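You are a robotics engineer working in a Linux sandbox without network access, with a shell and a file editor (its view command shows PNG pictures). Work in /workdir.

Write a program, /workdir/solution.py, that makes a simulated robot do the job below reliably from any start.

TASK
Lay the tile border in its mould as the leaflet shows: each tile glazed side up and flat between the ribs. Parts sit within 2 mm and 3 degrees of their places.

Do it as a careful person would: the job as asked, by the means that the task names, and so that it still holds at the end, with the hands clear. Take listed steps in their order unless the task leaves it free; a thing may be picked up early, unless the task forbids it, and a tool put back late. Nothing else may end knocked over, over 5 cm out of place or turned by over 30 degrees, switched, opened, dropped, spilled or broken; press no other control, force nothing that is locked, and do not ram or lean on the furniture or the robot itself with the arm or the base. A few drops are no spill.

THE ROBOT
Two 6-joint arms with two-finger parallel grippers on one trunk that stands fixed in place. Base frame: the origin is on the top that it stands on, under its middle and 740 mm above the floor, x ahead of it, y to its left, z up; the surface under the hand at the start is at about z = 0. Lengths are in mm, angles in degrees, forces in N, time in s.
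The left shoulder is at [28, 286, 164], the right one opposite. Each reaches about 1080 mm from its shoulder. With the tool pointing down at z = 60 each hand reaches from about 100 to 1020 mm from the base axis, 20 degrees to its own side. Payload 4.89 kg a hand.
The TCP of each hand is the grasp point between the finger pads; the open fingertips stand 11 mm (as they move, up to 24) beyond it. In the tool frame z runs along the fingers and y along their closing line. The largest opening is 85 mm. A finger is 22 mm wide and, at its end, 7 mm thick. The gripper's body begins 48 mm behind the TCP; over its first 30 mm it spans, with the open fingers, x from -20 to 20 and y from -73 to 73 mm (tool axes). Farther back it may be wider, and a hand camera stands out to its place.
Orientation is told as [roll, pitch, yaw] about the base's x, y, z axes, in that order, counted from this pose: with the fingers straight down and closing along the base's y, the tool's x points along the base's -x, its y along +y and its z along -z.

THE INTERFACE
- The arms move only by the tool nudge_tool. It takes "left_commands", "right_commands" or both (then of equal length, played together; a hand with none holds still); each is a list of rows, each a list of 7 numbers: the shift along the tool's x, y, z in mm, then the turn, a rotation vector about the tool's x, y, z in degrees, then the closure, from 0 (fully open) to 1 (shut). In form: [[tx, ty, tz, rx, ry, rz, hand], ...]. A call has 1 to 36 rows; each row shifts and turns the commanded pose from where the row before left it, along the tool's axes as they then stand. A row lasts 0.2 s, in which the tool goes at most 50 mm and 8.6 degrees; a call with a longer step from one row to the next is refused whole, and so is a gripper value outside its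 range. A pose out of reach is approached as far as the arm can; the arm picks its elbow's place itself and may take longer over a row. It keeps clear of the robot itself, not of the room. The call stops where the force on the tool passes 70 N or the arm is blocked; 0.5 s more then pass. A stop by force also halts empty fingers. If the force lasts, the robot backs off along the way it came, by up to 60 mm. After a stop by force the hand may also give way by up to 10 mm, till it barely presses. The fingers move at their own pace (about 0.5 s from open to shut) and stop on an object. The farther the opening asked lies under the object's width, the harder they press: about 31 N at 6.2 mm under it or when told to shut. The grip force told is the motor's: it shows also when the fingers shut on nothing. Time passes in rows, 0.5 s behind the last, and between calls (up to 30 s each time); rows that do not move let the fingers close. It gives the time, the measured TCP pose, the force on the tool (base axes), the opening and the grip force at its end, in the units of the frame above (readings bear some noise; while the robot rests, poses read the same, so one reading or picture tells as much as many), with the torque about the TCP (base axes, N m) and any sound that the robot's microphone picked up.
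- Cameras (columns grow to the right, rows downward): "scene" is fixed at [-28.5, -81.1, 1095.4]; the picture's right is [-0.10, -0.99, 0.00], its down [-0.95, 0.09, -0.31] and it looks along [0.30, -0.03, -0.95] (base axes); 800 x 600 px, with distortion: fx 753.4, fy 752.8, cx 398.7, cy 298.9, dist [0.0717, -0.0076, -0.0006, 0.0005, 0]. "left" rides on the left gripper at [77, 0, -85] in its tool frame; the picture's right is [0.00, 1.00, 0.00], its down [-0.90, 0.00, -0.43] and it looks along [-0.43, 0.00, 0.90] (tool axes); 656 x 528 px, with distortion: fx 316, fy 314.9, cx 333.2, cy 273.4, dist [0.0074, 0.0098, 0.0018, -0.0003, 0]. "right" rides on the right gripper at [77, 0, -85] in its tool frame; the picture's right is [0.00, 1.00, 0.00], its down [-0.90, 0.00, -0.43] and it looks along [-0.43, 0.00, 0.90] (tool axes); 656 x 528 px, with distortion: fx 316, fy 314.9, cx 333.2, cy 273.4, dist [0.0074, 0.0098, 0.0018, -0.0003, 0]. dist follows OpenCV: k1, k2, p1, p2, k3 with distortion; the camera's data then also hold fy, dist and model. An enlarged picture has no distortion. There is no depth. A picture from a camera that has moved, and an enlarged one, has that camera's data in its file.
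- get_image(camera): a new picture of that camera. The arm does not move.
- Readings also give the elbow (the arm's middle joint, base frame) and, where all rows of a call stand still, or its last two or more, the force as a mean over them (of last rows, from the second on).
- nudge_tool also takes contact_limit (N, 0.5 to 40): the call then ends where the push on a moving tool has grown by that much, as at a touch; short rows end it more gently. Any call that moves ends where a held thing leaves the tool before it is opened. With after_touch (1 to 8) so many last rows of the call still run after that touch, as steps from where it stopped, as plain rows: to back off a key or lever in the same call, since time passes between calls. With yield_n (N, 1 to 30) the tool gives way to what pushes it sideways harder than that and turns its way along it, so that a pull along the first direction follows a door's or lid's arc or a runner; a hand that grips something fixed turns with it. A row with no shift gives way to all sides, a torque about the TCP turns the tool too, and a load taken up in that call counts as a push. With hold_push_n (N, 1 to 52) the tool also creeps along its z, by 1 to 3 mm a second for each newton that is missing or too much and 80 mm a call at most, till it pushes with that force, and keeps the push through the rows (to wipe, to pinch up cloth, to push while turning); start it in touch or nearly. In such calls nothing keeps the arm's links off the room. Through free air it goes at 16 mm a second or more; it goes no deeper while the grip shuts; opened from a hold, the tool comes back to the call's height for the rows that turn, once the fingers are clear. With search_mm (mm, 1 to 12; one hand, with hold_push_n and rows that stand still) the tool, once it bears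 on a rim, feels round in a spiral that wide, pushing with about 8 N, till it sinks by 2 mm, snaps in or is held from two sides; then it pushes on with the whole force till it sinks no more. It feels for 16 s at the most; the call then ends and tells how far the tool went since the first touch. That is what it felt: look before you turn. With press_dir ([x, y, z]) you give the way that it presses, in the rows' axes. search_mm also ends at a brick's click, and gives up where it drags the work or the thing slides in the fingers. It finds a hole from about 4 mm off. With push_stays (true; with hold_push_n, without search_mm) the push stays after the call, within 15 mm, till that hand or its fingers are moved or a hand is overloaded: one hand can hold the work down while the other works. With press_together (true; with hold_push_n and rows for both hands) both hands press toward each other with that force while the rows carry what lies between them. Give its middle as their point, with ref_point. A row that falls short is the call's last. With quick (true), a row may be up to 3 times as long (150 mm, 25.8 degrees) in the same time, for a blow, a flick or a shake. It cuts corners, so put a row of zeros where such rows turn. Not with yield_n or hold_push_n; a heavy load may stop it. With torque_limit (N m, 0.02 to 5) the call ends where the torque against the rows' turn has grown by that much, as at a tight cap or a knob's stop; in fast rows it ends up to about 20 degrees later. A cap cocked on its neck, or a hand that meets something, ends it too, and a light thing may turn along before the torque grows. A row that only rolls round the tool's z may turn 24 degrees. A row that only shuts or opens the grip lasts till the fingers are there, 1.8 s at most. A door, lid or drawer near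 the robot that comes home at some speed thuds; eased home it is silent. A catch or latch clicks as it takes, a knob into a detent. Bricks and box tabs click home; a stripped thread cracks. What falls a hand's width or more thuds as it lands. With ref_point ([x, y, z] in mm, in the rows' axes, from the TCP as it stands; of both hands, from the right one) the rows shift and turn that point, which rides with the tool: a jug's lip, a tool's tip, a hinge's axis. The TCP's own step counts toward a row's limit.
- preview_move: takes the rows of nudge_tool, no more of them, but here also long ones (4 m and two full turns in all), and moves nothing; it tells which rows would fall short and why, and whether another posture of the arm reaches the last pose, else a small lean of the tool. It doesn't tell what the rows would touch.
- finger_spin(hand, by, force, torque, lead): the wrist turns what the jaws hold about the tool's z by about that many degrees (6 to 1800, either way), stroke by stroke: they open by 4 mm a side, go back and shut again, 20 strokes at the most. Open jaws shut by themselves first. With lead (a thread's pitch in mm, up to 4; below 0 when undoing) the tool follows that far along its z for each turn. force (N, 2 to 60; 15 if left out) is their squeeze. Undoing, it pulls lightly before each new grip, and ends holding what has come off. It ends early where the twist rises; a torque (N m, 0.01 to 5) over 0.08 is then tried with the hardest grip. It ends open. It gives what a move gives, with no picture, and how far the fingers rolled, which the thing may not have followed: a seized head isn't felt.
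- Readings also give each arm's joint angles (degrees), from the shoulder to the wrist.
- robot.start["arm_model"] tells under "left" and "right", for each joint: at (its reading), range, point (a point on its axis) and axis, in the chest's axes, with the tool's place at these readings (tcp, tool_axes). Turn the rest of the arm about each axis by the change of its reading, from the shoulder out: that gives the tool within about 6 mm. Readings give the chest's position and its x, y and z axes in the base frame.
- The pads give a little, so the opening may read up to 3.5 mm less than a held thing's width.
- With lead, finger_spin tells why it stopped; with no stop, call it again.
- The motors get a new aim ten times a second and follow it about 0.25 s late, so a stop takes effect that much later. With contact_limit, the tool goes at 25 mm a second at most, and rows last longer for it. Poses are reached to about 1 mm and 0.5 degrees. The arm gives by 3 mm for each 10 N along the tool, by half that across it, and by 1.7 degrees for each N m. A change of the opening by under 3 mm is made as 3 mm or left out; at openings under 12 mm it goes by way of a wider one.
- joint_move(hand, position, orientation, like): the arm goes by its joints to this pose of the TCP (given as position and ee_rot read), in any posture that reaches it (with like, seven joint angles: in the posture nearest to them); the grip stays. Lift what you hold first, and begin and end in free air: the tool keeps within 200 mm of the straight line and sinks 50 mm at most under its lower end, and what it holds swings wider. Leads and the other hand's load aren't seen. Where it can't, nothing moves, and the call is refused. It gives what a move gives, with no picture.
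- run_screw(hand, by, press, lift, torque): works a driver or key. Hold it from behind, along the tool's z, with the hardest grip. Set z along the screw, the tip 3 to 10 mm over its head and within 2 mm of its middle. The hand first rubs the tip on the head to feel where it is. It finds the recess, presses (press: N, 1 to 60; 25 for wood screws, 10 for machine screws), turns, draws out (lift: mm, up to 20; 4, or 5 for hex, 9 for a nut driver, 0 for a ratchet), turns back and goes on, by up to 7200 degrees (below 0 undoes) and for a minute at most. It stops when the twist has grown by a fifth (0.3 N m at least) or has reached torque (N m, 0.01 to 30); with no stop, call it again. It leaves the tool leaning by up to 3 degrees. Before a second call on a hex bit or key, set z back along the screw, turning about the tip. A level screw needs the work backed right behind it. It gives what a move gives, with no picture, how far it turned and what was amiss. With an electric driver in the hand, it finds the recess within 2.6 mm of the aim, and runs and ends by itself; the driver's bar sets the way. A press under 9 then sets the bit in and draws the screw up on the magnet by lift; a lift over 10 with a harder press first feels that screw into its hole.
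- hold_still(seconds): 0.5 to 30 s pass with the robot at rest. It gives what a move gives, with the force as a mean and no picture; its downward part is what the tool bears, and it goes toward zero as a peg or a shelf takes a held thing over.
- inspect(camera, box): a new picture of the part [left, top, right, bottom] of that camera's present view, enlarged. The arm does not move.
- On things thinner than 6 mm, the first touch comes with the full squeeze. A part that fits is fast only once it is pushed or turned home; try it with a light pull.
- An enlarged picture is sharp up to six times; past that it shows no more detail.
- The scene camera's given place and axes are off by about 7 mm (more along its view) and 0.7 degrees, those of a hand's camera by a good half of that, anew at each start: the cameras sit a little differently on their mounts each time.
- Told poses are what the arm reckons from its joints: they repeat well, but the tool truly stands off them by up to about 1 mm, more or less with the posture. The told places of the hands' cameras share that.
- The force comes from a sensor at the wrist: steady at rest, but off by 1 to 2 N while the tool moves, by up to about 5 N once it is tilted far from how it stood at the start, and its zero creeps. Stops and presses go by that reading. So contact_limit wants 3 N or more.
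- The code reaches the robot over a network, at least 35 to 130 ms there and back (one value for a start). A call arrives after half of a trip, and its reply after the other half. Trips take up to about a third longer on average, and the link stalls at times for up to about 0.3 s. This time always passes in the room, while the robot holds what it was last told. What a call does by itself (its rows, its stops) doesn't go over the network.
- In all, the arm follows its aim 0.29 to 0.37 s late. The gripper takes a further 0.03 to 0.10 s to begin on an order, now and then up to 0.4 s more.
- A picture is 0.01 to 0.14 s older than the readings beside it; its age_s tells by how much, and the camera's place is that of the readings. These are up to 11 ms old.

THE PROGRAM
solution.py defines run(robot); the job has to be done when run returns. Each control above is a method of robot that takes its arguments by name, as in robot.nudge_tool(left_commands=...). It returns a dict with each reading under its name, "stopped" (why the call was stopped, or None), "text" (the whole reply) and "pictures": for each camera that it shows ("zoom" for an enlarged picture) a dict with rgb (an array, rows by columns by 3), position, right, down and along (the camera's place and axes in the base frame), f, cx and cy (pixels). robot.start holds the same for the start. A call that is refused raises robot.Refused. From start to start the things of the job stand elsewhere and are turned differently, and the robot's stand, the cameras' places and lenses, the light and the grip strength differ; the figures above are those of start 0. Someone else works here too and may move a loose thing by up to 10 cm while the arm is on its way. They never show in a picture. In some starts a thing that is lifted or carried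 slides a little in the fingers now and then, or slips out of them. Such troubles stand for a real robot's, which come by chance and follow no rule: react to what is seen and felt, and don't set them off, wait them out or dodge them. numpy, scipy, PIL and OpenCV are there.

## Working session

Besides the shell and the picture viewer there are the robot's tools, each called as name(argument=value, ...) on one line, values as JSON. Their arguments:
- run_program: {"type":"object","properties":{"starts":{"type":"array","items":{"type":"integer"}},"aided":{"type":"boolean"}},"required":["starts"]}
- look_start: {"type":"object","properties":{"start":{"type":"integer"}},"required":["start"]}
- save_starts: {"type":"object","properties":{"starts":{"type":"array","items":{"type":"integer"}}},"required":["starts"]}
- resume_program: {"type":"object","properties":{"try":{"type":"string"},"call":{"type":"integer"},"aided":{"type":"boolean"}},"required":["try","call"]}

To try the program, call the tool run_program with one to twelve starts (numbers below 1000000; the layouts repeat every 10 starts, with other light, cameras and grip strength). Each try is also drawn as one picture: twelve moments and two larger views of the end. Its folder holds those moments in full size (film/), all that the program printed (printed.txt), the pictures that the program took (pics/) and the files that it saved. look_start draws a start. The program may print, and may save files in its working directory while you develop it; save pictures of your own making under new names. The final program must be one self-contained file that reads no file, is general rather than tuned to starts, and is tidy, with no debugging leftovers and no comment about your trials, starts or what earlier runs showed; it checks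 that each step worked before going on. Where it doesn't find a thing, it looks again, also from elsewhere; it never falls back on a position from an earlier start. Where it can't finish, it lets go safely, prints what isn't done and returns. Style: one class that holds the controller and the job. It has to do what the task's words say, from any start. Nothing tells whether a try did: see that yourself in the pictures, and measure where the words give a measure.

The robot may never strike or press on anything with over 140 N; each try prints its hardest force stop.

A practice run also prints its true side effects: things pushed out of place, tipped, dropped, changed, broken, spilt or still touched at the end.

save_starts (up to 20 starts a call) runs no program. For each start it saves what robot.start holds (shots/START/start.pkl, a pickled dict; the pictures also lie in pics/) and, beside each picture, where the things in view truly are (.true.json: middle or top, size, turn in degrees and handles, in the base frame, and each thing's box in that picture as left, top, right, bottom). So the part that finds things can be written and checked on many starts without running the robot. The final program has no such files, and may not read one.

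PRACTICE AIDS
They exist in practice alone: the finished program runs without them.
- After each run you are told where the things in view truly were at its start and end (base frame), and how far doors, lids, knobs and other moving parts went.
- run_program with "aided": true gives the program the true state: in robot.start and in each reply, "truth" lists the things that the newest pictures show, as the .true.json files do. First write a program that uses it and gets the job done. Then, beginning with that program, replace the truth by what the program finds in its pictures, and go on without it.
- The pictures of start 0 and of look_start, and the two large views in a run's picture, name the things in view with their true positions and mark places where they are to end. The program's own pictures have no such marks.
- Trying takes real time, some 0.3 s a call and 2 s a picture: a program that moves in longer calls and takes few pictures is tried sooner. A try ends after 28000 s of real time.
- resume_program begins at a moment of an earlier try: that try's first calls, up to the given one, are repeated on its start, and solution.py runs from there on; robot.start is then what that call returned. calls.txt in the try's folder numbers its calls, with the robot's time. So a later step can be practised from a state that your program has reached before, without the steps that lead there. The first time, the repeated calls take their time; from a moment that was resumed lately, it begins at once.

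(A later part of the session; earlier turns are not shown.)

```bash
cd /workdir && ls && wc -l final.py dev/suffix.py dev/chaos.py && sed -n 1,420p final.py
```

```text
base2.py
base_dev.py
dev
final.py
geo.py
mont.py
my
pics
runs
shots
showlog.py
solution.py
start0
 1147 final.py
   90 dev/suffix.py
   44 dev/chaos.py
 1281 total
"""Lay a tile border in its mould as the leaflet shows.

Each hand's camera is first calibrated on the mould's ribs. The ribs give the cells, the leaflet
their glazes. The tiles are then found, laid row by row, pressed home and checked.

Lengths are in mm and angles in degrees. A pose is [x, y, z, roll, pitch, yaw] of the TCP. The
mould is [x, y, z, yaw] of the middle of its floor; u runs along it, v away from its blue strip.
"""
import itertools
from types import SimpleNamespace as Record

import cv2
import numpy as np
from scipy.optimize import least_squares
from scipy.spatial.transform import Rotation

# The mould. Each hand's heights are shifted so that the floor, as it feels it, lies at FLOOR.
FLOOR, PLATE_THICKNESS = 19.0, 10.0
PLATE = np.array([[-138, -72], [138, -72], [138, 60], [-138, 60]], np.float32)
FLOOR_TINT = np.array([0.88, 1.0, 1.12])
STRIP_V = -63.4
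PITCH, UNITS, ROW = 26.0, 10, 52.0
RIB_HEIGHT, RIB_FOOT, RIB_CREST = 4.0, 1.05, 0.25
ALL_CUTS = [(row, k) for row in (1, -1) for k in range(UNITS + 1)]

# The tiles. Their z axis points out of the glazed face.
LENGTH, THICKNESS, JOINT, ROUNDING = 49.0, 12.0, 3.0, 1.5
HUES = {'red': (7, 11), 'brown': (27.5, 8.5), 'yellow': (45.5, 9), 'green': (77, 18)}
GLAZES = list(HUES) + ['black']
MAT = FLOOR - PLATE_THICKNESS
LAID_TOP = FLOOR + THICKNESS

# The hands.
DOWN = np.diag([-1.0, 1.0, -1.0])
FULL_OPENING, PRESS_OPENING = 85.0, 24.0
CAMERA = np.array([77.0, 0.0, -85.0])
WRIST_LENGTH, WRIST_NEAREST, ARM_RADIUS = 260.0, 243.0, 75.0
STANDOFF, TRAVEL_HEIGHT, CARRY_LEVEL = 58.0, 95.0, LAID_TOP + 7.0
CLOSE_UP = [170, 130, 498, 394]

UP = np.array([0.0, 0.0, 1.0])
CORNERS = np.array(list(itertools.product((-1.0, 1.0), repeat=3)))
EDGES = [(axis, signs) for axis in range(3) for signs in itertools.product((-1.0, 1.0), repeat=2)]
EDGE_SIDES = np.array([np.insert(signs, axis, 0.0) for axis, signs in EDGES])
EDGE_WAYS = np.eye(3)[[axis for axis, _ in EDGES]]
SKIN = np.array(list(itertools.product(np.linspace(-1, 1, 5), np.linspace(-1, 1, 5), (-1, 1))))
SIDEWAYS = np.array([[np.cos(angle), np.sin(angle), 0] for angle in np.radians(np.arange(0, 360, 60))])
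FACE_SPOTS = np.array([[x, y, 1] for x in (-0.75, -0.3, 0.3, 0.75) for y in (-0.85, -0.3, 0.3, 0.85)])


# ---------------------------------------------------------------- geometry

def turn(roll=0.0, pitch=0.0, yaw=0.0):
    return Rotation.from_euler('xyz', [roll, pitch, yaw], degrees=True).as_matrix()


def wrap(angle, period=360.0):
    return (angle + period / 2) % period - period / 2


def ramp(value, zero, one):
    return np.clip((value - zero) / (one - zero), 0, 1)


def apart(a, b):
    """The level distance between two points."""
    return float(np.hypot(a[0] - b[0], a[1] - b[1]))


def tool_axes(pose):
    return turn(*pose[3:]) @ DOWN


def pose_of(position, axes):
    return np.r_[position, Rotation.from_matrix(axes @ DOWN).as_euler('xyz', degrees=True)]


def upright(point, z, yaw):
    return np.array([point[0], point[1], z, 0.0, 0.0, yaw])


def at_height(pose, z):
    return np.r_[pose[:2], z, pose[3:]]


def backed(pose, distance):
    """The pose drawn back along the fingers."""
    return np.r_[pose[:3] - distance * tool_axes(pose)[:, 2], pose[3:]]


def gaze(target, distance, lean, yaw):
    """The pose whose camera has the target in the free middle of its picture."""
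    line = turn(pitch=-12) @ UP
    return np.r_[target - turn(0, lean, yaw) @ DOWN @ (CAMERA + distance * line), 0, lean, yaw]


def on_mould(mould, uvz):
    return mould[:3] + np.asarray(uvz, float) @ turn(yaw=mould[3]).T


def corners(box):
    return box.centre + (CORNERS * box.size / 2) @ box.axes.T


def tilt(tile):
    return np.degrees(np.arccos(np.clip(tile.axes[2, 2], -1, 1)))


def heading(tile):
    return np.degrees(np.arctan2(-tile.axes[0, 1], tile.axes[1, 1]))


def kind(tile):
    return tile.glaze, tile.size[0]


def clearance(points, boxes):
    """How far each point lies outside the nearest box; below zero inside one."""
    nearest = np.full(points.shape[:-1], np.inf)
    for box in boxes:
        beyond = abs((points - box.centre) @ box.axes) - box.size / 2
        nearest = np.minimum(nearest, np.linalg.norm(np.maximum(beyond, 0), axis=-1) + np.minimum(beyond.max(-1), 0))
    return nearest


def unrest(centres, axes, size, solids):
    """How far each of many poses of a tile sinks into the solids, and how far it would fall or tip."""
    arms = (SKIN * (size / 2 - ROUNDING)) @ axes.transpose(0, 2, 1)
    gaps = clearance(centres[:, None] + arms, solids)
    # A thing at rest is borne on every side of its middle; it may lie on ribs, which aren't among the solids.
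    borne = np.where(arms @ SIDEWAYS.T > -1, gaps[..., None], 100).min(1).max(1)
    return np.maximum(-gaps.min(1), 0), np.maximum(borne - ROUNDING - RIB_HEIGHT, 0)


def tip_reach(opening):
    """How far the fingertips stand beyond the TCP."""
    return float(np.interp(opening, [25, 42.5, 49, 59, 68.5, 85], [23.9, 22.2, 21.2, 19.3, 16.8, 11.0]))


def gripper_parts(opening):
    """Pads, links and body in the tool's frame, each as the corners of a convex solid."""
    tip, inner = tip_reach(opening), opening / 2

    def slab(x, y0, y1, z):
        return [[side * x, y, z] for side in (-1, 1) for y in (y0, y1)]

    pad = slab(11, inner, inner + 7, tip) + slab(11, inner, inner + 9, tip - 38)
    link = slab(8, inner + 4, inner + 13, tip - 9) + slab(16, inner + 6, inner + 30, tip - 38) + slab(21, 24, 73, -56)
    body = slab(21, -73, 73, -54) + slab(38, -73, 73, -70)
    return [np.array(part) * [1, side, 1] for part in (pad, link) for side in (-1, 1)] + [np.array(body)]


def hand_outline(opening):
    """Points on the hand, its camera and its wrist that could meet something first, in the tool's frame."""
    parts = gripper_parts(opening)
    pads = [(a + b) / 2 for pad in parts[:2] for a, b in itertools.combinations(pad[:4], 2)]
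    pads += [point - rise * UP for pad in parts[:2] for point in pad[:4] for rise in (5, 10, 20)]
    behind = np.vstack([CAMERA + CORNERS * [25, 25, 15], CORNERS * [45, 45, 50] - 150 * UP])
    return np.vstack(parts + pads + [behind])


# ---------------------------------------------------------------- pictures

def make_view(picture, pose, opening, hand, arms):
    """A picture as a pinhole view in balanced colours, with the fingers and the arms masked."""
    rgb, f = np.ascontiguousarray(picture['rgb']), picture['f']
    frame = np.full(rgb.shape[:2], 255, np.uint8)
    if picture.get('dist') is not None:
        lens, pinhole = (np.array([[f, 0, picture['cx']], [0, fy, picture['cy']], [0, 0, 1]])
                         for fy in (picture.get('fy', f), f))
        rgb, frame = (cv2.undistort(image, lens, np.array(picture['dist'], float), None, pinhole) for image in (rgb, frame))
    axes = Rotation.from_matrix(np.stack([picture['right'], picture['down'], picture['along']], 1)).as_matrix()
    view = Record(rgb=(rgb * hand.gains).astype(np.float32), f=f, middle=np.array([picture['cx'], picture['cy']]),
                  told=(picture['position'] - hand.shift, axes), pose=pose, slopes={},
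                  frame=cv2.erode(frame, np.ones((5, 5), np.uint8), borderValue=0) == 255)
    set_mount(view, hand.mount)
    parts = [pose[:3] + part @ tool_axes(pose).T for part in gripper_parts(opening)]
    view.sight = view.frame & ~cover(view, parts, int(f / 100 * (0.5 if hand.calibrated else 8))) & ~cover_balls(view, arms)
    view.white = max(np.percentile(view.rgb.max(2)[view.sight], 85), 1.0)
    view.glaze = glaze_maps(cv2.GaussianBlur(view.rgb, (0, 0), 0.8), view.white)
    red, green, blue = np.log(view.rgb + 0.12 * view.white).transpose(2, 0, 1)
    view.tones = np.dstack([(red + green + blue) / 3, 2 * (red - green), 2 * (green - blue)]).astype(np.float32)
    return view


def set_mount(view, mount):
    """Correct the camera's told place by a shift and a rotation vector in its own axes."""
    position, axes = view.told
    view.eye = position + axes @ mount[:3]
    view.axes = axes @ Rotation.from_rotvec(mount[3:], degrees=True).as_matrix()


def project(view, points):
    local = (points - view.eye) @ view.axes
    return local[..., :2] / np.maximum(local[..., 2:], 5.0) * view.f + view.middle


def onto_level(view, pixels, z):
    rays = np.c_[(pixels - view.middle) / view.f, np.ones(len(pixels))] @ view.axes.T
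    return view.eye + rays * (z - view.eye[2]) / np.minimum(rays[:, 2:], -0.05)


def sample(image, pixels):
    """The image's values at the pixels; zero outside it."""
    image = image.astype(np.float32, copy=False)
    rows = pixels.reshape(-1, pixels.shape[-2], 2).astype(np.float32)
    parts = [cv2.remap(image, rows[i:i + 30000], None, cv2.INTER_LINEAR) for i in range(0, len(rows), 30000)]
    return np.concatenate(parts).reshape(pixels.shape[:-1] + image.shape[2:])


def cover(view, solids, grow=0):
    """The pixels that convex solids take up."""
    mask = np.zeros(view.frame.shape, np.uint8)
    for points in solids:
        cv2.fillConvexPoly(mask, cv2.convexHull(np.round(project(view, points).clip(-4000, 4000)).astype(np.int32)), 1)
    return cv2.dilate(mask, np.ones((2 * grow + 1,) * 2, np.uint8)) > 0


def cover_balls(view, centres):
    """The pixels that balls as thick as an arm take up."""
    pixels = np.indices(view.frame.shape).T[..., ::-1].transpose(1, 0, 2)
    rays = np.dstack([(pixels - view.middle) / view.f, np.ones(view.frame.shape)]).astype(np.float32)
    rays /= np.linalg.norm(rays, axis=2, keepdims=True)
    local = ((centres - view.eye) @ view.axes).astype(np.float32)
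    return (rays @ local.T > np.sqrt(np.maximum((local ** 2).sum(1) - ARM_RADIUS ** 2, 1))).any(2)


def glaze_maps(rgb, white):
    """For each glaze, how much each pixel looks like it, from 0 to 1."""
    hue, vivid, value = cv2.split(cv2.cvtColor((rgb / white).astype(np.float32), cv2.COLOR_RGB2HSV))
    coloured = ramp(vivid * value / (value + 0.04), 0.19, 0.31)
    maps = {name: coloured * ramp(abs(wrap(hue - middle)), span + 3, span - 3) for name, (middle, span) in HUES.items()}
    # Black glaze is a little purple, shadows are a little green and the mould's floor is blue.
    red, green, blue = np.log(rgb + 3).transpose(2, 0, 1)
    lightness = value * (1 - 5 * np.clip(red + blue - 2 * green, -0.1, 0.07)) * (1 + 0.5 * ramp(blue - red, 0.09, 0.2))
    maps['black'] = ramp(lightness, 0.58, 0.36) * ramp(vivid * value, 0.13, 0.07)
    return maps


# ---------------------------------------------------------------- the mould

def rib_spots(cuts):
    """Points on the ribs' feet, five for each cross rib first, and the direction across the rib at each."""
    spots = [[(k - UNITS / 2) * PITCH, row * v, 0, 1, 0, 0] for row, k in cuts for v in (8, 17, 26, 35, 44)]
    spots += [[(k + part - UNITS / 2) * PITCH, v, 0, 0, 1, 0]
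              for v in (-ROW, 0, ROW) for k in range(UNITS) for part in (0.3, 0.7)]
    return np.hsplit(np.array(spots, float), 2)


def rib_outline(view, mould, ribs):
    """Where the ribs should show: middle, half width, direction across, and one mm along."""
    spots, across = ribs
    points = [spots, spots + across[:, [1, 0, 2]]]
    points += [spots + side * width * across + z * UP
               for side in (-1, 1) for width, z in ((RIB_FOOT, 0), (RIB_CREST, RIB_HEIGHT))]
    pixels = project(view, on_mould(mould, np.stack(points)))
    along = pixels[1] - pixels[0]
    normal = along[:, ::-1] * [1, -1] / np.linalg.norm(along, axis=1, keepdims=True)
    offsets = ((pixels[2:] - pixels[0]) * normal).sum(-1)
    low, high = offsets.min(0)[:, None], offsets.max(0)[:, None]
    return pixels[0] + normal * (low + high) / 2, (high - low) / 2, normal, along


def measure_ribs(view, mould, ribs, reach, sight):
    """The light ridges that lie within reach of where the ribs should show."""
    middle, half, normal, along = rib_outline(view, mould, ribs)
    scale = np.linalg.norm(along, axis=1, keepdims=True)
    steps, gap = np.linspace(-reach, reach, 41) * scale, np.maximum(0.8, 0.3 * scale)
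    grey = cv2.GaussianBlur(np.log(view.rgb.mean(2) + 10), (0, 0), 0.7)

    def level(offset):
        line = middle[:, None] + normal[:, None] * (steps + offset)[..., None]
        return np.mean([sample(grey, line + k * along[:, None]) for k in (-3, -1.5, 0, 1.5, 3)], 0)

    rise, fall = level(gap - half) - level(-gap - half), level(half - gap) - level(half + gap)
    weaker = np.minimum(rise, fall)
    best = np.arange(len(middle)), (weaker + 0.25 * (rise + fall)).argmax(1)
    seen = sample(sight, middle) > 0.99
    return Record(pixels=middle + normal * steps[best][:, None], weights=normal / scale,
                  seen=seen, good=seen & (weaker[best] > 0.06))


def rib_errors(view, mould, ribs, found):
    return ((rib_outline(view, mould, ribs)[0] - found.pixels) * found.weights).sum(1)


def fit_mould(view, mould, cuts, sight, reaches, stiffness):
    """The mould moved onto the ribs in one view, with the rib points that were seen and that matched."""
    ribs, start = rib_spots(cuts), mould

    def errors(pose):
        error = rib_errors(view, pose, ribs, found)[found.good]
        return np.r_[error / np.hypot(1, 4 * error / reach), (pose - start) * stiffness]

    for reach in reaches:
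        found = measure_ribs(view, mould, ribs, reach, sight)
        mould = least_squares(errors, mould).x
    matched = found.good & (abs(rib_errors(view, mould, ribs, found)) < 0.7)
    return Record(mould=mould, seen=found.seen, matched=matched, share=matched.sum() / max(found.seen.sum(), 10))


def match_mould(view, guesses, cuts):
    """The fit that matches the most ribs among those begun from several guesses, or None."""
    fits = [fit_mould(view, guess, cuts, view.sight, (9, 6, 3, 1.5), [0.01, 0.01, 0.01, 0.05]) for guess in guesses]
    return max(fits, key=lambda fit: fit.matched.sum(), default=None)


def find_mould(view, cuts):
    """The best fit among those begun from anything like the blue strip, or None."""
    red, green, blue = view.rgb.transpose(2, 0, 1)
    vivid = (blue - red > 0.42 * blue + 4) & (blue > 1.2 * green) & view.sight
    count, labels = cv2.connectedComponents(vivid.astype(np.uint8))
    guesses = []
    for label in np.flatnonzero(np.bincount(labels[vivid], minlength=count) > 40):
        points = onto_level(view, np.argwhere(labels == label)[:, ::-1], FLOOR)[:, :2].astype(np.float32)
        centre, size, _ = cv2.minAreaRect(points)
        if 62 < max(size) < 100 and 4 < min(size) < 18:
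            along = np.linalg.eigh(np.cov(points.T))[1][:, 1]
            guesses += [np.r_[centre + STRIP_V * np.array([y, -x]), FLOOR, np.degrees(np.arctan2(y, x))]
                        for x, y in (along, -along)]
    return match_mould(view, guesses, cuts)


def calibrate(views, fits, cuts, floor):
    """The camera's mount and the mould's pose that agree with all views, and the error that is left."""
    ribs, moulds = rib_spots(cuts), [fit.mould for fit in fits]
    state = np.r_[np.zeros(6), moulds[0][[0, 1, 3]]]

    def errors(x):
        parts = [0.1 * x[:3], 1.5 * x[3:6]]
        for view, found in zip(views, founds):
            set_mount(view, x[:6])
            parts.append(rib_errors(view, np.insert(x[6:], 2, floor), ribs, found)[found.good])
        return np.concatenate(parts)

    for _ in range(3):
        founds = [measure_ribs(view, mould, ribs, 1.5, view.sight) for view, mould in zip(views, moulds)]
        for view, mould, found in zip(views, moulds, founds):
            found.good &= abs(rib_errors(view, mould, ribs, found)) < 0.8
        state = least_squares(errors, state).x
        error = np.median(abs(errors(state)))
        moulds = [np.insert(state[6:], 2, floor)] * len(views)
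    return state[:6], moulds[0], error


def present_cuts(views, mould):
    """Those of all possible cross ribs that the views show."""
    fits = [fit_mould(view, mould, ALL_CUTS, view.sight, (1.5,), [1, 1, 1, 3]) for view in views]
    seen, matched = (sum(getattr(fit, name)[:5 * len(ALL_CUTS)].reshape(-1, 5).sum(1) for fit in fits)
                     for name in ('seen', 'matched'))
    return [cut for cut, met in zip(ALL_CUTS, matched > 0.45 * seen) if met or cut[1] in (0, UNITS)]


def cells_between(cuts):
    """The cells in the leaflet's order: the far row, then the row by the strip, each from left to right."""
    cells = []
    for row in (1, -1):
        marks = sorted(k for r, k in cuts if r == row)
        cells += [Record(u=(a + b - UNITS) / 2 * PITCH, v=row * ROW / 2, glaze=None, laid=False,
                         size=np.array([(b - a) * PITCH - JOINT, LENGTH, THICKNESS]))
                  for a, b in zip(marks, marks[1:])]
    return cells


# ---------------------------------------------------------------- the leaflet

def dark_quads(view):
    """Four-cornered dark pictures on light paper, as corner pixels running anticlockwise."""
    least = cv2.GaussianBlur(view.rgb.min(2), (0, 0), 0.7)
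    quads = []
    for span, share in itertools.product((61, 161), (0.4, 0.5, 0.62)):
        paper = cv2.morphologyEx(least, cv2.MORPH_CLOSE, np.ones((span, span), np.uint8))
        ink = cv2.morphologyEx((least < share * paper).astype(np.uint8), cv2.MORPH_OPEN, np.ones((3, 3), np.uint8))
        for outline in cv2.findContours(ink, cv2.RETR_LIST, cv2.CHAIN_APPROX_SIMPLE)[0]:
            hull = cv2.convexHull(outline)
            quad = cv2.approxPolyDP(hull, 0.025 * cv2.arcLength(hull, True), True)[:, 0].astype(np.float32)
            if len(quad) == 4 and cv2.contourArea(outline) > max(800, 0.9 * cv2.contourArea(hull)):
                quads.append(quad if cv2.contourArea(quad, oriented=True) < 0 else quad[::-1])
    return quads


def read_panel(view, quad, cells):
    """How sure it is that the quad shows the finished border, and the glaze that it gives each cell."""
    warp = cv2.getPerspectiveTransform(PLATE, quad)

    def patch(u, v, du, dv):
        grid = [[u + a * du, v + b * dv] for a, b in itertools.product(np.linspace(-1, 1, 7), repeat=2)]
        return sample(view.rgb, cv2.perspectiveTransform(np.array([grid]), warp))

    red, _, blue = np.array([patch(0, STRIP_V + dv, 25, 1.5)[0].mean(0) for dv in (-3, 0, 3)]).T
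    if ((blue - red) / (blue + 5)).max() < 0.3:
        return 0.0, []
    white = max(np.median([patch(u, 0, 3, 50).max(2) for u in (-146, 146)]), 1.0)
    shares = [[share.mean() for share in glaze_maps(patch(cell.u, cell.v, cell.size[0] / 2 - 6, 15), white).values()]
              for cell in cells]
    glazes, ranked = [GLAZES[k] for k in np.argmax(shares, 1)], np.sort(shares, 1)
    return (ranked[:, -1] - ranked[:, -2]).min() * (len(set(glazes)) > 2), glazes


def read_pattern(view, cells):
    readings = [read_panel(view, np.roll(quad, k, 0), cells) for quad in dark_quads(view) for k in range(4)]
    return max(readings, default=(0.0, []))


# ---------------------------------------------------------------- the tiles

def evidence(view, colour, near, blur):
    """A view's slopes and a glaze map, smoothed by blur mm at the distance of a point."""
    scale = view.f / max((near - view.eye) @ view.axes[:, 2], 40.0)
    sigma = 0.7 * 1.25 ** max(round(np.log(blur * scale / 0.7) / np.log(1.25)), 0)
    if sigma not in view.slopes:
        tones = cv2.GaussianBlur(view.tones, (0, 0), sigma)
        sight = cv2.erode(view.sight.astype(np.float32), np.ones((2 * int(sigma / 2) + 1,) * 2))[..., None]
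        view.slopes[sigma] = [np.dstack([cv2.Sobel(tones, -1, dx, 1 - dx, ksize=1, scale=1.25 * np.hypot(sigma, 0.8)) * sight,
                                         sight]) for dx in (1, 0)]
    return Record(view=view, slopes=view.slopes[sigma], margin=1.5 * scale + sigma,
                  colour=cv2.GaussianBlur(colour, (0, 0), sigma / 2))


def box_score(seen, centres, axes, size):
```

```bash
cd /workdir && sed -n 420,800p final.py
```

```text
def box_score(seen, centres, axes, size):
    """How well each of many poses of a tile matches one view: by its edges, and by its glaze."""
    view, half = seen.view, size / 2 - 0.15
    eye = np.einsum('nji,nj->ni', axes, view.eye - centres)
    facing = (EDGE_SIDES * eye[:, None] - abs(EDGE_SIDES) * half) / np.linalg.norm(eye, axis=1)[:, None, None]
    fronts = (facing > 0).sum(2)
    weight = np.where(fronts == 1, 1.0, 0.6 * (fronts == 2) * ramp(np.where(facing > 0, facing, 1).min(2), 0, 0.15))

    def pixels(local):
        return project(view, centres[:, None] + local @ axes.transpose(0, 2, 1)).astype(np.float32)

    bulge = (abs(facing).sum(2, keepdims=True) - abs(facing)) * abs(EDGE_SIDES)
    middles = EDGE_SIDES * (half - ROUNDING + ROUNDING * bulge / np.linalg.norm(bulge, axis=2, keepdims=True))
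    starts = pixels(middles - 0.85 * half * EDGE_WAYS)
    runs = pixels(middles + 0.85 * half * EDGE_WAYS) - starts
    length = np.linalg.norm(runs, axis=2) + 1e-6
    normal = runs[..., ::-1] * np.float32([1, -1]) / length[..., None]
    normal *= np.sign(((starts - pixels(np.zeros((1, 3)))) * normal).sum(2, keepdims=True))

    shown = weight > 0
    points = starts[shown][:, None] + runs[shown][:, None] * np.linspace(0, 1, 8, dtype=np.float32)[:, None]
    normal = normal[shown][:, None]
    across, down = (sample(slopes, points) for slopes in seen.slopes)
    slope = (across[..., :3] * normal[..., :1] + down[..., :3] * normal[..., 1:]).reshape(-1, 2, 4, 3).mean(2)
    strength = np.linalg.norm(slope, axis=2)
    edge, rim = np.zeros((2,) + weight.shape)
    edge[shown] = (strength / (strength + 0.3)).mean(1) + 0.3 * (1 - across[..., 3].mean(1))
    rim[shown] = sample(seen.colour, points + normal * seen.margin).mean(1)
    face = sample(seen.colour, pixels(FACE_SPOTS * half * np.where(UP > 0, np.sign(eye), 1)[:, None])).mean(1)
    return (np.average(edge, 1, weight * length), face - np.average(rim, 1, length * (fronts == 1)))


def fit_tile(views, colours, guess, spread, count=400, solids=()):
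    """The pose near a guess that matches the views best and rests among the solids.

    spread is how far it may shift along and turn about the base's axes. The search keeps several
    poses alive and shakes them less and less, in ever sharper pictures.
    """
    rng, spread = np.random.default_rng(0), np.array(spread, float)

    def poses(x):
        tipped, spun = (Rotation.from_rotvec(x[:, 3:] * mask, degrees=True) for mask in (1 - UP, UP))
        return guess.centre + x[:, :3], (tipped * spun).as_matrix() @ guess.axes

    def scores(x):
        centres, axes = poses(x)
        edge, colour = np.mean([box_score(seen, centres, axes, guess.size) for seen in layers], 0)
        sunk, unborne = unrest(centres, axes, guess.size, solids) if solids else (0, 0)
        return edge + 0.6 * colour - 0.03 * (sunk + unborne * (spread[2] > 0)), edge, colour

    kept, width = np.vstack([np.zeros(6), rng.uniform(-1, 1, (count, 6)) * spread]), max(count // 100, 8)
    for blur in (2.5, 1.2, 0.6, 0.3):
        layers = [evidence(view, colour, guess.centre, blur) for view, colour in zip(views, colours)]
        unlike = []
        for x in kept[np.argsort(-scores(kept)[0])]:
            if len(unlike) < width and all(abs((x - other) / [1, 1, 1, 3, 3, 3]).max() > blur for other in unlike):
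                unlike.append(x)
        kept, width = np.array(unlike), max(width // 2, 2)
        for step in np.geomspace(1.3, 0.25, 4 if spread[3] == 0 else 8):
            shake = rng.normal(size=(len(kept), 40, 6)) * blur * step * [1, 1, 1, 2.5, 2.5, 2]
            shake *= rng.random(shake.shape) < 0.7
            shake[:, 0] = 0
            brood = np.clip(kept[:, None] + shake, -spread, spread)
            kept = brood[np.arange(len(kept)), scores(brood.reshape(-1, 6))[0].reshape(len(kept), -1).argmax(1)]
    score, edge, colour = scores(kept)
    best = score.argmax()
    centres, axes = poses(kept)
    return Record(centre=centres[best], axes=axes[best], size=guess.size, glaze=guess.glaze,
                  score=score[best], edge=edge[best], colour=colour[best])


def glaze_share(view, tile):
    """How much of the tile's glazed face shows its glaze."""
    face = tile.centre + (FACE_SPOTS * tile.size / 2) @ tile.axes.T
    return float(sample(view.glaze[tile.glaze] * view.sight, project(view, face)).mean())


def fit_resting(views, colours, glaze, widths, point, solids, any_pose):
    """The tile at a point: flat on the mat or, with any_pose, however it has come to rest."""
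    solids = [box for box in solids if clearance(point, [box]) < 60]
    fits = []
    for width in widths:
        guess = Record(centre=np.r_[point[:2], MAT + THICKNESS / 2], axes=np.eye(3), glaze=glaze,
                       size=np.array([width, LENGTH, THICKNESS]))
        fits.append(fit_tile(views, colours, guess, (18, 18, 0, 0, 0, 92), 1000, solids))
        if any_pose:
            guess.centre[2] = FLOOR + 4
            others = [fit_tile(views, colours, guess, (20, 20, 20, lean, lean, 92), 3000, solids) for lean in (12, 55, 100)]
            fits += [other for other in others if other.score > fits[-1].score + 0.03]
    return max(fits, key=lambda fit: fit.score)


def find_tiles(views, wanted, middle, reach, known, solids, any_pose):
    """The tiles of the wanted kinds within reach (x, y) of a point, other than the known ones."""
    grid = np.stack(np.meshgrid(*(np.arange(c - r, c + r, 3.0) for c, r in zip(middle, reach)), [FLOOR + 4]), -1)[:, :, 0]
    pixels = [project(view, grid) for view in views]
    seen = [sample(view.sight, at) for view, at in zip(views, pixels)]
    found = []
    for glaze in GLAZES:
        widths = sorted({width for name, width in wanted if name == glaze})
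        untried = np.full(grid.shape[:2], bool(widths))
        for _ in range(8 + 2 * len(wanted)):
            others = [corners(tile) for tile in known + found if tile.glaze == glaze]
            free = [view.sight & ~cover(view, others, 1) for view in views]
            votes = sum(sample(view.glaze[glaze] * mask, at) for view, mask, at in zip(views, free, pixels))
            votes = (votes / np.maximum(sum(seen), 1.5)).astype(np.float32)
            votes = (cv2.GaussianBlur(votes, (0, 0), 3) - cv2.blur(votes, (35, 35))) * untried
            if votes.max() < 0.15:
                break
            point = grid[np.unravel_index(votes.argmax(), votes.shape)]
            untried &= np.linalg.norm(grid - point, axis=2) > 22
            around = point + CORNERS * [15, 15, 0]
            using = [k for k, view in enumerate(views) if sample(view.sight, project(view, around)).min() > 0.5]
            if len(using) < 2:
                continue
            colours = [np.where(free[k], views[k].glaze[glaze], 0.3 * views[k].glaze[glaze]) for k in using]
            tile = fit_resting([views[k] for k in using], colours, glaze, widths, point, solids + known + found, any_pose)
            if tile.edge > 0.36 and tile.colour > 0.3 and tile.score > 0.7:
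                found.append(tile)
    found.sort(key=lambda tile: -tile.score)
    return [tile for k, tile in enumerate(found) if list(map(kind, found[:k])).count(kind(tile)) < wanted.count(kind(tile))]


# ---------------------------------------------------------------- the job

class TileLayer:
    """Drives the two arms, one at a time, and lays the border."""

    def __init__(self, robot):
        self.robot, self.reading = robot, robot.start
        self.hands = [Record(name=name, side=side, opening=FULL_OPENING, shift=np.zeros(3), mount=np.zeros(6),
                             gains=np.ones(3), calibrated=False, jaw_offsets=[], holding=False,
                             base=np.add(robot.start['chest position'], robot.start['arm_model'][name]['point'][0]))
                      for name, side in (('right', -1), ('left', 1))]
        for hand in self.hands:
            hand.aim = self.pose(hand)
        self.active = None
        self.mould, self.cuts, self.cells = None, ALL_CUTS, []
        self.loose, self.mat = [], None
        self.rng = np.random.default_rng(0)

    # ------------------------------------------------------------ moving

    def pose(self, hand):
        return np.r_[self.reading[hand.name + '_position'] - hand.shift, self.reading[hand.name + '_ee_rot']]

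    def gap(self, hand):
        return self.reading[hand.name + '_opening']

    def rows(self, hand, way, step, swing):
        """The rows that lead from the hand's present aim through the poses of a way."""
        rows = []
        for start, goal in zip([hand.aim] + way, way):
            change = goal - start
            count = int(np.ceil(max(1, np.linalg.norm(change[:3]) / step, abs(change[3:]).sum() / swing)))
            poses = np.linspace(start, goal, count + 1)
            for a, b in zip(poses, poses[1:]):
                back = tool_axes(a).T
                twist = Rotation.from_matrix(back @ tool_axes(b)).as_rotvec(degrees=True)
                rows.append(np.r_[back @ (b - a)[:3], twist, 1 - hand.opening / FULL_OPENING].tolist())
        return rows

    def reachable(self, hand, way):
        try:
            reply = self.robot.preview_move(**{hand.name + '_commands': self.rows(hand, way, 150, 45)})
        except self.robot.Refused:
            return False
        return 'every row is in reach' in reply['text']

    def move(self, hand, way, opening=None, step=40, **options):
        """Follow a way of poses; tell whether the hand came to its end without a stop."""
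        if opening is not None:
            hand.opening = min(opening, FULL_OPENING)
        rows = self.rows(hand, way, step, 8)
        for first in range(0, len(rows), 36):
            self.reading = self.robot.nudge_tool(**{hand.name + '_commands': rows[first:first + 36]}, **options)
            if self.reading['stopped']:
                break
        error = self.pose(hand) - way[-1]
        # Rows add up from the commanded pose, which no reading tells: small errors are mostly tracking noise.
        hand.aim = self.pose(hand) - (0 if self.reading['stopped'] else np.clip(0.6 * error, -0.35, 0.35))
        return not self.reading['stopped'] and np.linalg.norm(error[:3]) < 2.5

    def set_jaws(self, hand, opening):
        self.move(hand, [hand.aim], opening)

    def feel(self, hand, way):
        """Follow a way slowly; tell whether the hand came to its end without touching anything."""
        return self.move(hand, way, step=4, contact_limit=4)

    def ease_in(self, hand, pose, *before):
        """Come in along the fingers as far as a touch allows, settling first so far before the pose."""
        if self.feel(hand, [backed(pose, distance) for distance in before]):
            self.feel(hand, [pose])

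    def way_to(self, hand, goal, height=TRAVEL_HEIGHT):
        """Up, across and down to a goal; the hand turns only well clear of its arm's base."""
        def clear(pose):
            outward = pose[:2] - hand.base[:2]
            return np.r_[hand.base[:2] + outward * max(1, 265 / np.linalg.norm(outward)), pose[2:]]

        start, end = (at_height(pose, max(pose[2], height)) for pose in (hand.aim, goal))
        way = [hand.aim]
        for pose in (start, clear(start), clear(end), end, goal):
            if abs(pose - way[-1]).max() > 0.01:
                way.append(pose)
        return way[1:] or way

    def go(self, hand, goal, opening=None):
        self.move(hand, self.way_to(hand, goal), opening)
        return np.linalg.norm((self.pose(hand) - goal)[:3]) < 2.5 or self.move(hand, self.way_to(hand, goal))

    def park(self, hand):
        self.move(hand, self.way_to(hand, upright([400, hand.side * 330], 330, 0), 150))

    def use(self, hand):
        """Clear the way for one hand by parking the other."""
        if self.active and self.active is not hand:
            self.park(self.active)
        self.active = hand

    def hands_by_nearness(self, point):
        return sorted(self.hands, key=lambda hand: -hand.side * (point[1] - self.mould[1] / 2))

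    # ------------------------------------------------------------ looking

    def look(self, hand, box=None):
        if box is None:
            picture = self.robot.get_image(camera=hand.name)['pictures'][hand.name]
        else:
            picture = self.robot.inspect(camera=hand.name, box=box)['pictures']['zoom']
        return make_view(picture, self.pose(hand), self.gap(hand), hand, np.vstack([self.arm_line(arm) for arm in self.hands]))

    def arm_line(self, hand):
        """Points along an arm's base, shoulder and upper arm, which can stand before the camera."""
        model = self.robot.start['arm_model'][hand.name]
        swing = (self.reading[hand.name + '_joint angles'][0] - model['at'][0]) * np.array(model['axis'][0])
        aside = Rotation.from_rotvec(swing, degrees=True).apply(np.subtract(model['point'][1], model['point'][0]))
        joints = [hand.base * (1 - UP), hand.base, hand.base + aside, self.reading[hand.name + '_elbow'] + aside]
        return np.vstack([np.linspace(a, b, 10) for a, b in zip(joints, joints[1:])])

    def look_from(self, hand, poses):
        """A view from the first of the poses that the hand reaches, or None."""
        self.use(hand)
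        for pose in poses:
            if self.reachable(hand, self.way_to(hand, pose)) and self.go(hand, pose, FULL_OPENING):
                return self.look(hand)
        return None

    def look_around(self, hand, point, distance):
        """Views of a point from three sides."""
        target, twist = np.r_[point[:2], FLOOR], self.rng.uniform(-12, 12)
        views = [self.look_from(hand, [gaze(target, distance, lean, yaw + twist) for lean in leans])
                 for yaw, leans in ((90, (-15, 0, 15, 30)), (0, (5, 20, 35)), (-90, (-15, 0, 15, 30)))]
        return [view for view in views if view]

    # ------------------------------------------------------------ what is where

    def in_cell(self, cell):
        """The tile of a cell as it lies once laid."""
        return Record(centre=on_mould(self.mould, [cell.u, cell.v, THICKNESS / 2]), axes=turn(yaw=self.mould[3]),
                      size=cell.size, glaze=cell.glaze)

    def laid(self):
        return [self.in_cell(cell) for cell in self.cells if cell.laid]

    def plate(self):
        return Record(centre=on_mould(self.mould, [*PLATE.mean(0), -PLATE_THICKNESS]), axes=turn(yaw=self.mould[3]),
                      size=np.r_[np.ptp(PLATE, axis=0), 2 * PLATE_THICKNESS])

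    def grounds(self):
        """The table, the mat and the mould's plate."""
        table = Record(centre=-50 * UP, axes=np.eye(3), size=np.array([4000.0, 4000.0, 100.0]))
        return [table, self.plate()] + ([self.mat] if self.mat else [])

    def obstacles(self, but=None):
        ribs = Record(centre=self.mould[:3], axes=turn(yaw=self.mould[3]),
                      size=np.array([UNITS * PITCH + 2, 2 * ROW + 2, 2 * RIB_HEIGHT]))
        return [self.plate(), ribs] + self.laid() + [tile for tile in self.loose if tile is not but]

    def missing(self):
        """The kinds of tile that the empty cells want and that aren't known to lie anywhere."""
        wanted = [kind(cell) for cell in self.cells if not cell.laid]
        for tile in self.loose:
            if kind(tile) in wanted:
                wanted.remove(kind(tile))
        return wanted

    def forget(self, tile):
        self.loose = [other for other in self.loose if other is not tile]

    def sight_mould(self, hand):
        """Search the table for the mould."""
        for x, y in ((330, 60), (330, -150), (330, 270), (450, 0), (400, 400), (400, -300)):
            view = self.look_from(hand, [np.array([x, hand.side * y, 330, 0, 10, 0])])
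            fit = view and find_mould(view, self.cuts)
            laid = sum(cell.laid for cell in self.cells) / max(len(self.cells), 1)
            if fit and fit.share > 0.5 - 0.35 * laid:
                return np.r_[fit.mould[:2], FLOOR, fit.mould[3]]
        return None

    def calibrate_hand(self, hand, mould):
        """Find how the hand's camera sits, and the mould as this hand meets it, by views and a touch."""
        hand.mount, hand.shift, hand.gains, hand.calibrated = np.zeros(6), np.zeros(3), np.ones(3), False
        hand.aim = self.pose(hand)
        across = wrap(mould[3] + 90, 180) + 90
        views = [self.look_from(hand, [upright(mould, 170, across - 90)])]
        fits = [views[0] and find_mould(views[0], self.cuts)]
        if not fits[0] or fits[0].share < 0.5:
            return False
        mould = fits[0].mould
        cuts = present_cuts(views, mould)
        guesses = [mould + [x, y, 0, 0] for x, y in itertools.product((0, -10, 10), repeat=2)]
        for u, z, yaw in ((0, 100, -180), (0, 100, 0), (-80, 80, 0), (80, 80, 0)):
            view = self.look_from(hand, [upright(on_mould(mould, [u, 0, 0]), z, across + yaw)])
            fit = view and match_mould(view, guesses, cuts)
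            if fit and fit.share > 0.6:
                views.append(view)
                fits.append(fit)
        if len(views) < 3:
            return False
        _, mould, error = calibrate(views, fits, cuts, FLOOR)
        cuts = present_cuts(views, mould)
        cells = cells_between(cuts)
        if error > 0.35 or max(cell.size[0] for cell in cells) > LENGTH:
            return False

        wide = min(cells, key=lambda cell: abs(cell.u) - 10 * cell.size[0])
        spot = upright(on_mould(mould, [wide.u, wide.v, 0]), FLOOR + tip_reach(PRESS_OPENING), across)
        self.go(hand, backed(spot, 25), PRESS_OPENING)
        floor = self.touch(hand, backed(spot, -25))
        self.move(hand, [at_height(hand.aim, TRAVEL_HEIGHT)])
        if floor is None:
            return False
        for view in views:
            set_mount(view, np.zeros(6))
        hand.mount, mould, _ = calibrate(views, fits, cuts, floor)
        view = self.look(hand)
        if fit_mould(view, mould, cuts, view.sight, (1.5,), [1, 1, 1, 3]).share < 0.65:
            return False

        middles = on_mould(mould, [[cell.u, cell.v, 0] for cell in cells])
        tint = np.median([rgb / rgb[1] for view in views for rgb in sample(view.rgb * view.sight[..., None], project(view, middles))
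                          if rgb[1] > 5], 0)
        if self.mould is None:
            self.mould, self.cuts, self.cells = np.r_[mould[:2], FLOOR, mould[3]], cuts, cells
        hand.gains, hand.shift, hand.calibrated = FLOOR_TINT / tint, (mould - self.mould)[:3], True
        hand.shift[:2] *= np.linalg.norm(hand.shift[:2]) < 4
        hand.aim[:3] -= hand.shift
        self.mould = mould - np.r_[hand.shift, 0]
        return True

    def touch(self, hand, deepest):
        """Press the fingertips lightly on what is below, and give its height, or None."""
        if self.feel(hand, [deepest]):
            return None
        self.move(hand, [hand.aim] * 5, hold_push_n=6)
        return self.pose(hand)[2] - tip_reach(self.gap(hand))

    def read_leaflet(self):
        """Give each cell its glaze from the leaflet's picture of the finished border."""
        for y, x in ((430, 390), (260, 390), (590, 380), (60, 390), (350, 330), (510, 330)):
            for hand in self.hands:
                view = self.look_from(hand, [np.array([x, hand.side * y, 315, 0, lean, 0]) for lean in (-25, -15)])
                sure, glazes = read_pattern(view, self.cells) if view else (0, [])
                if sure > 0.5:
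                    for cell, glaze in zip(self.cells, glazes):
                        cell.glaze = glaze
                    return True
        return False

    def scan(self, hand, point, distance, any_pose):
        """Look at the place around a point for tiles that are missing."""
        views = self.look_around(hand, point, distance)
        if len(views) > 1:
            self.loose += find_tiles(views, self.missing(), point[:2], (0.6 * distance, 0.7 * distance),
                                     self.laid() + self.loose, self.grounds(), any_pose)

    def survey(self, hand, any_pose=False):
        """Look over the hand's side of the mould."""
        self.scan(hand, self.mould[:2] + [15, hand.side * 215], 330, any_pose)
```

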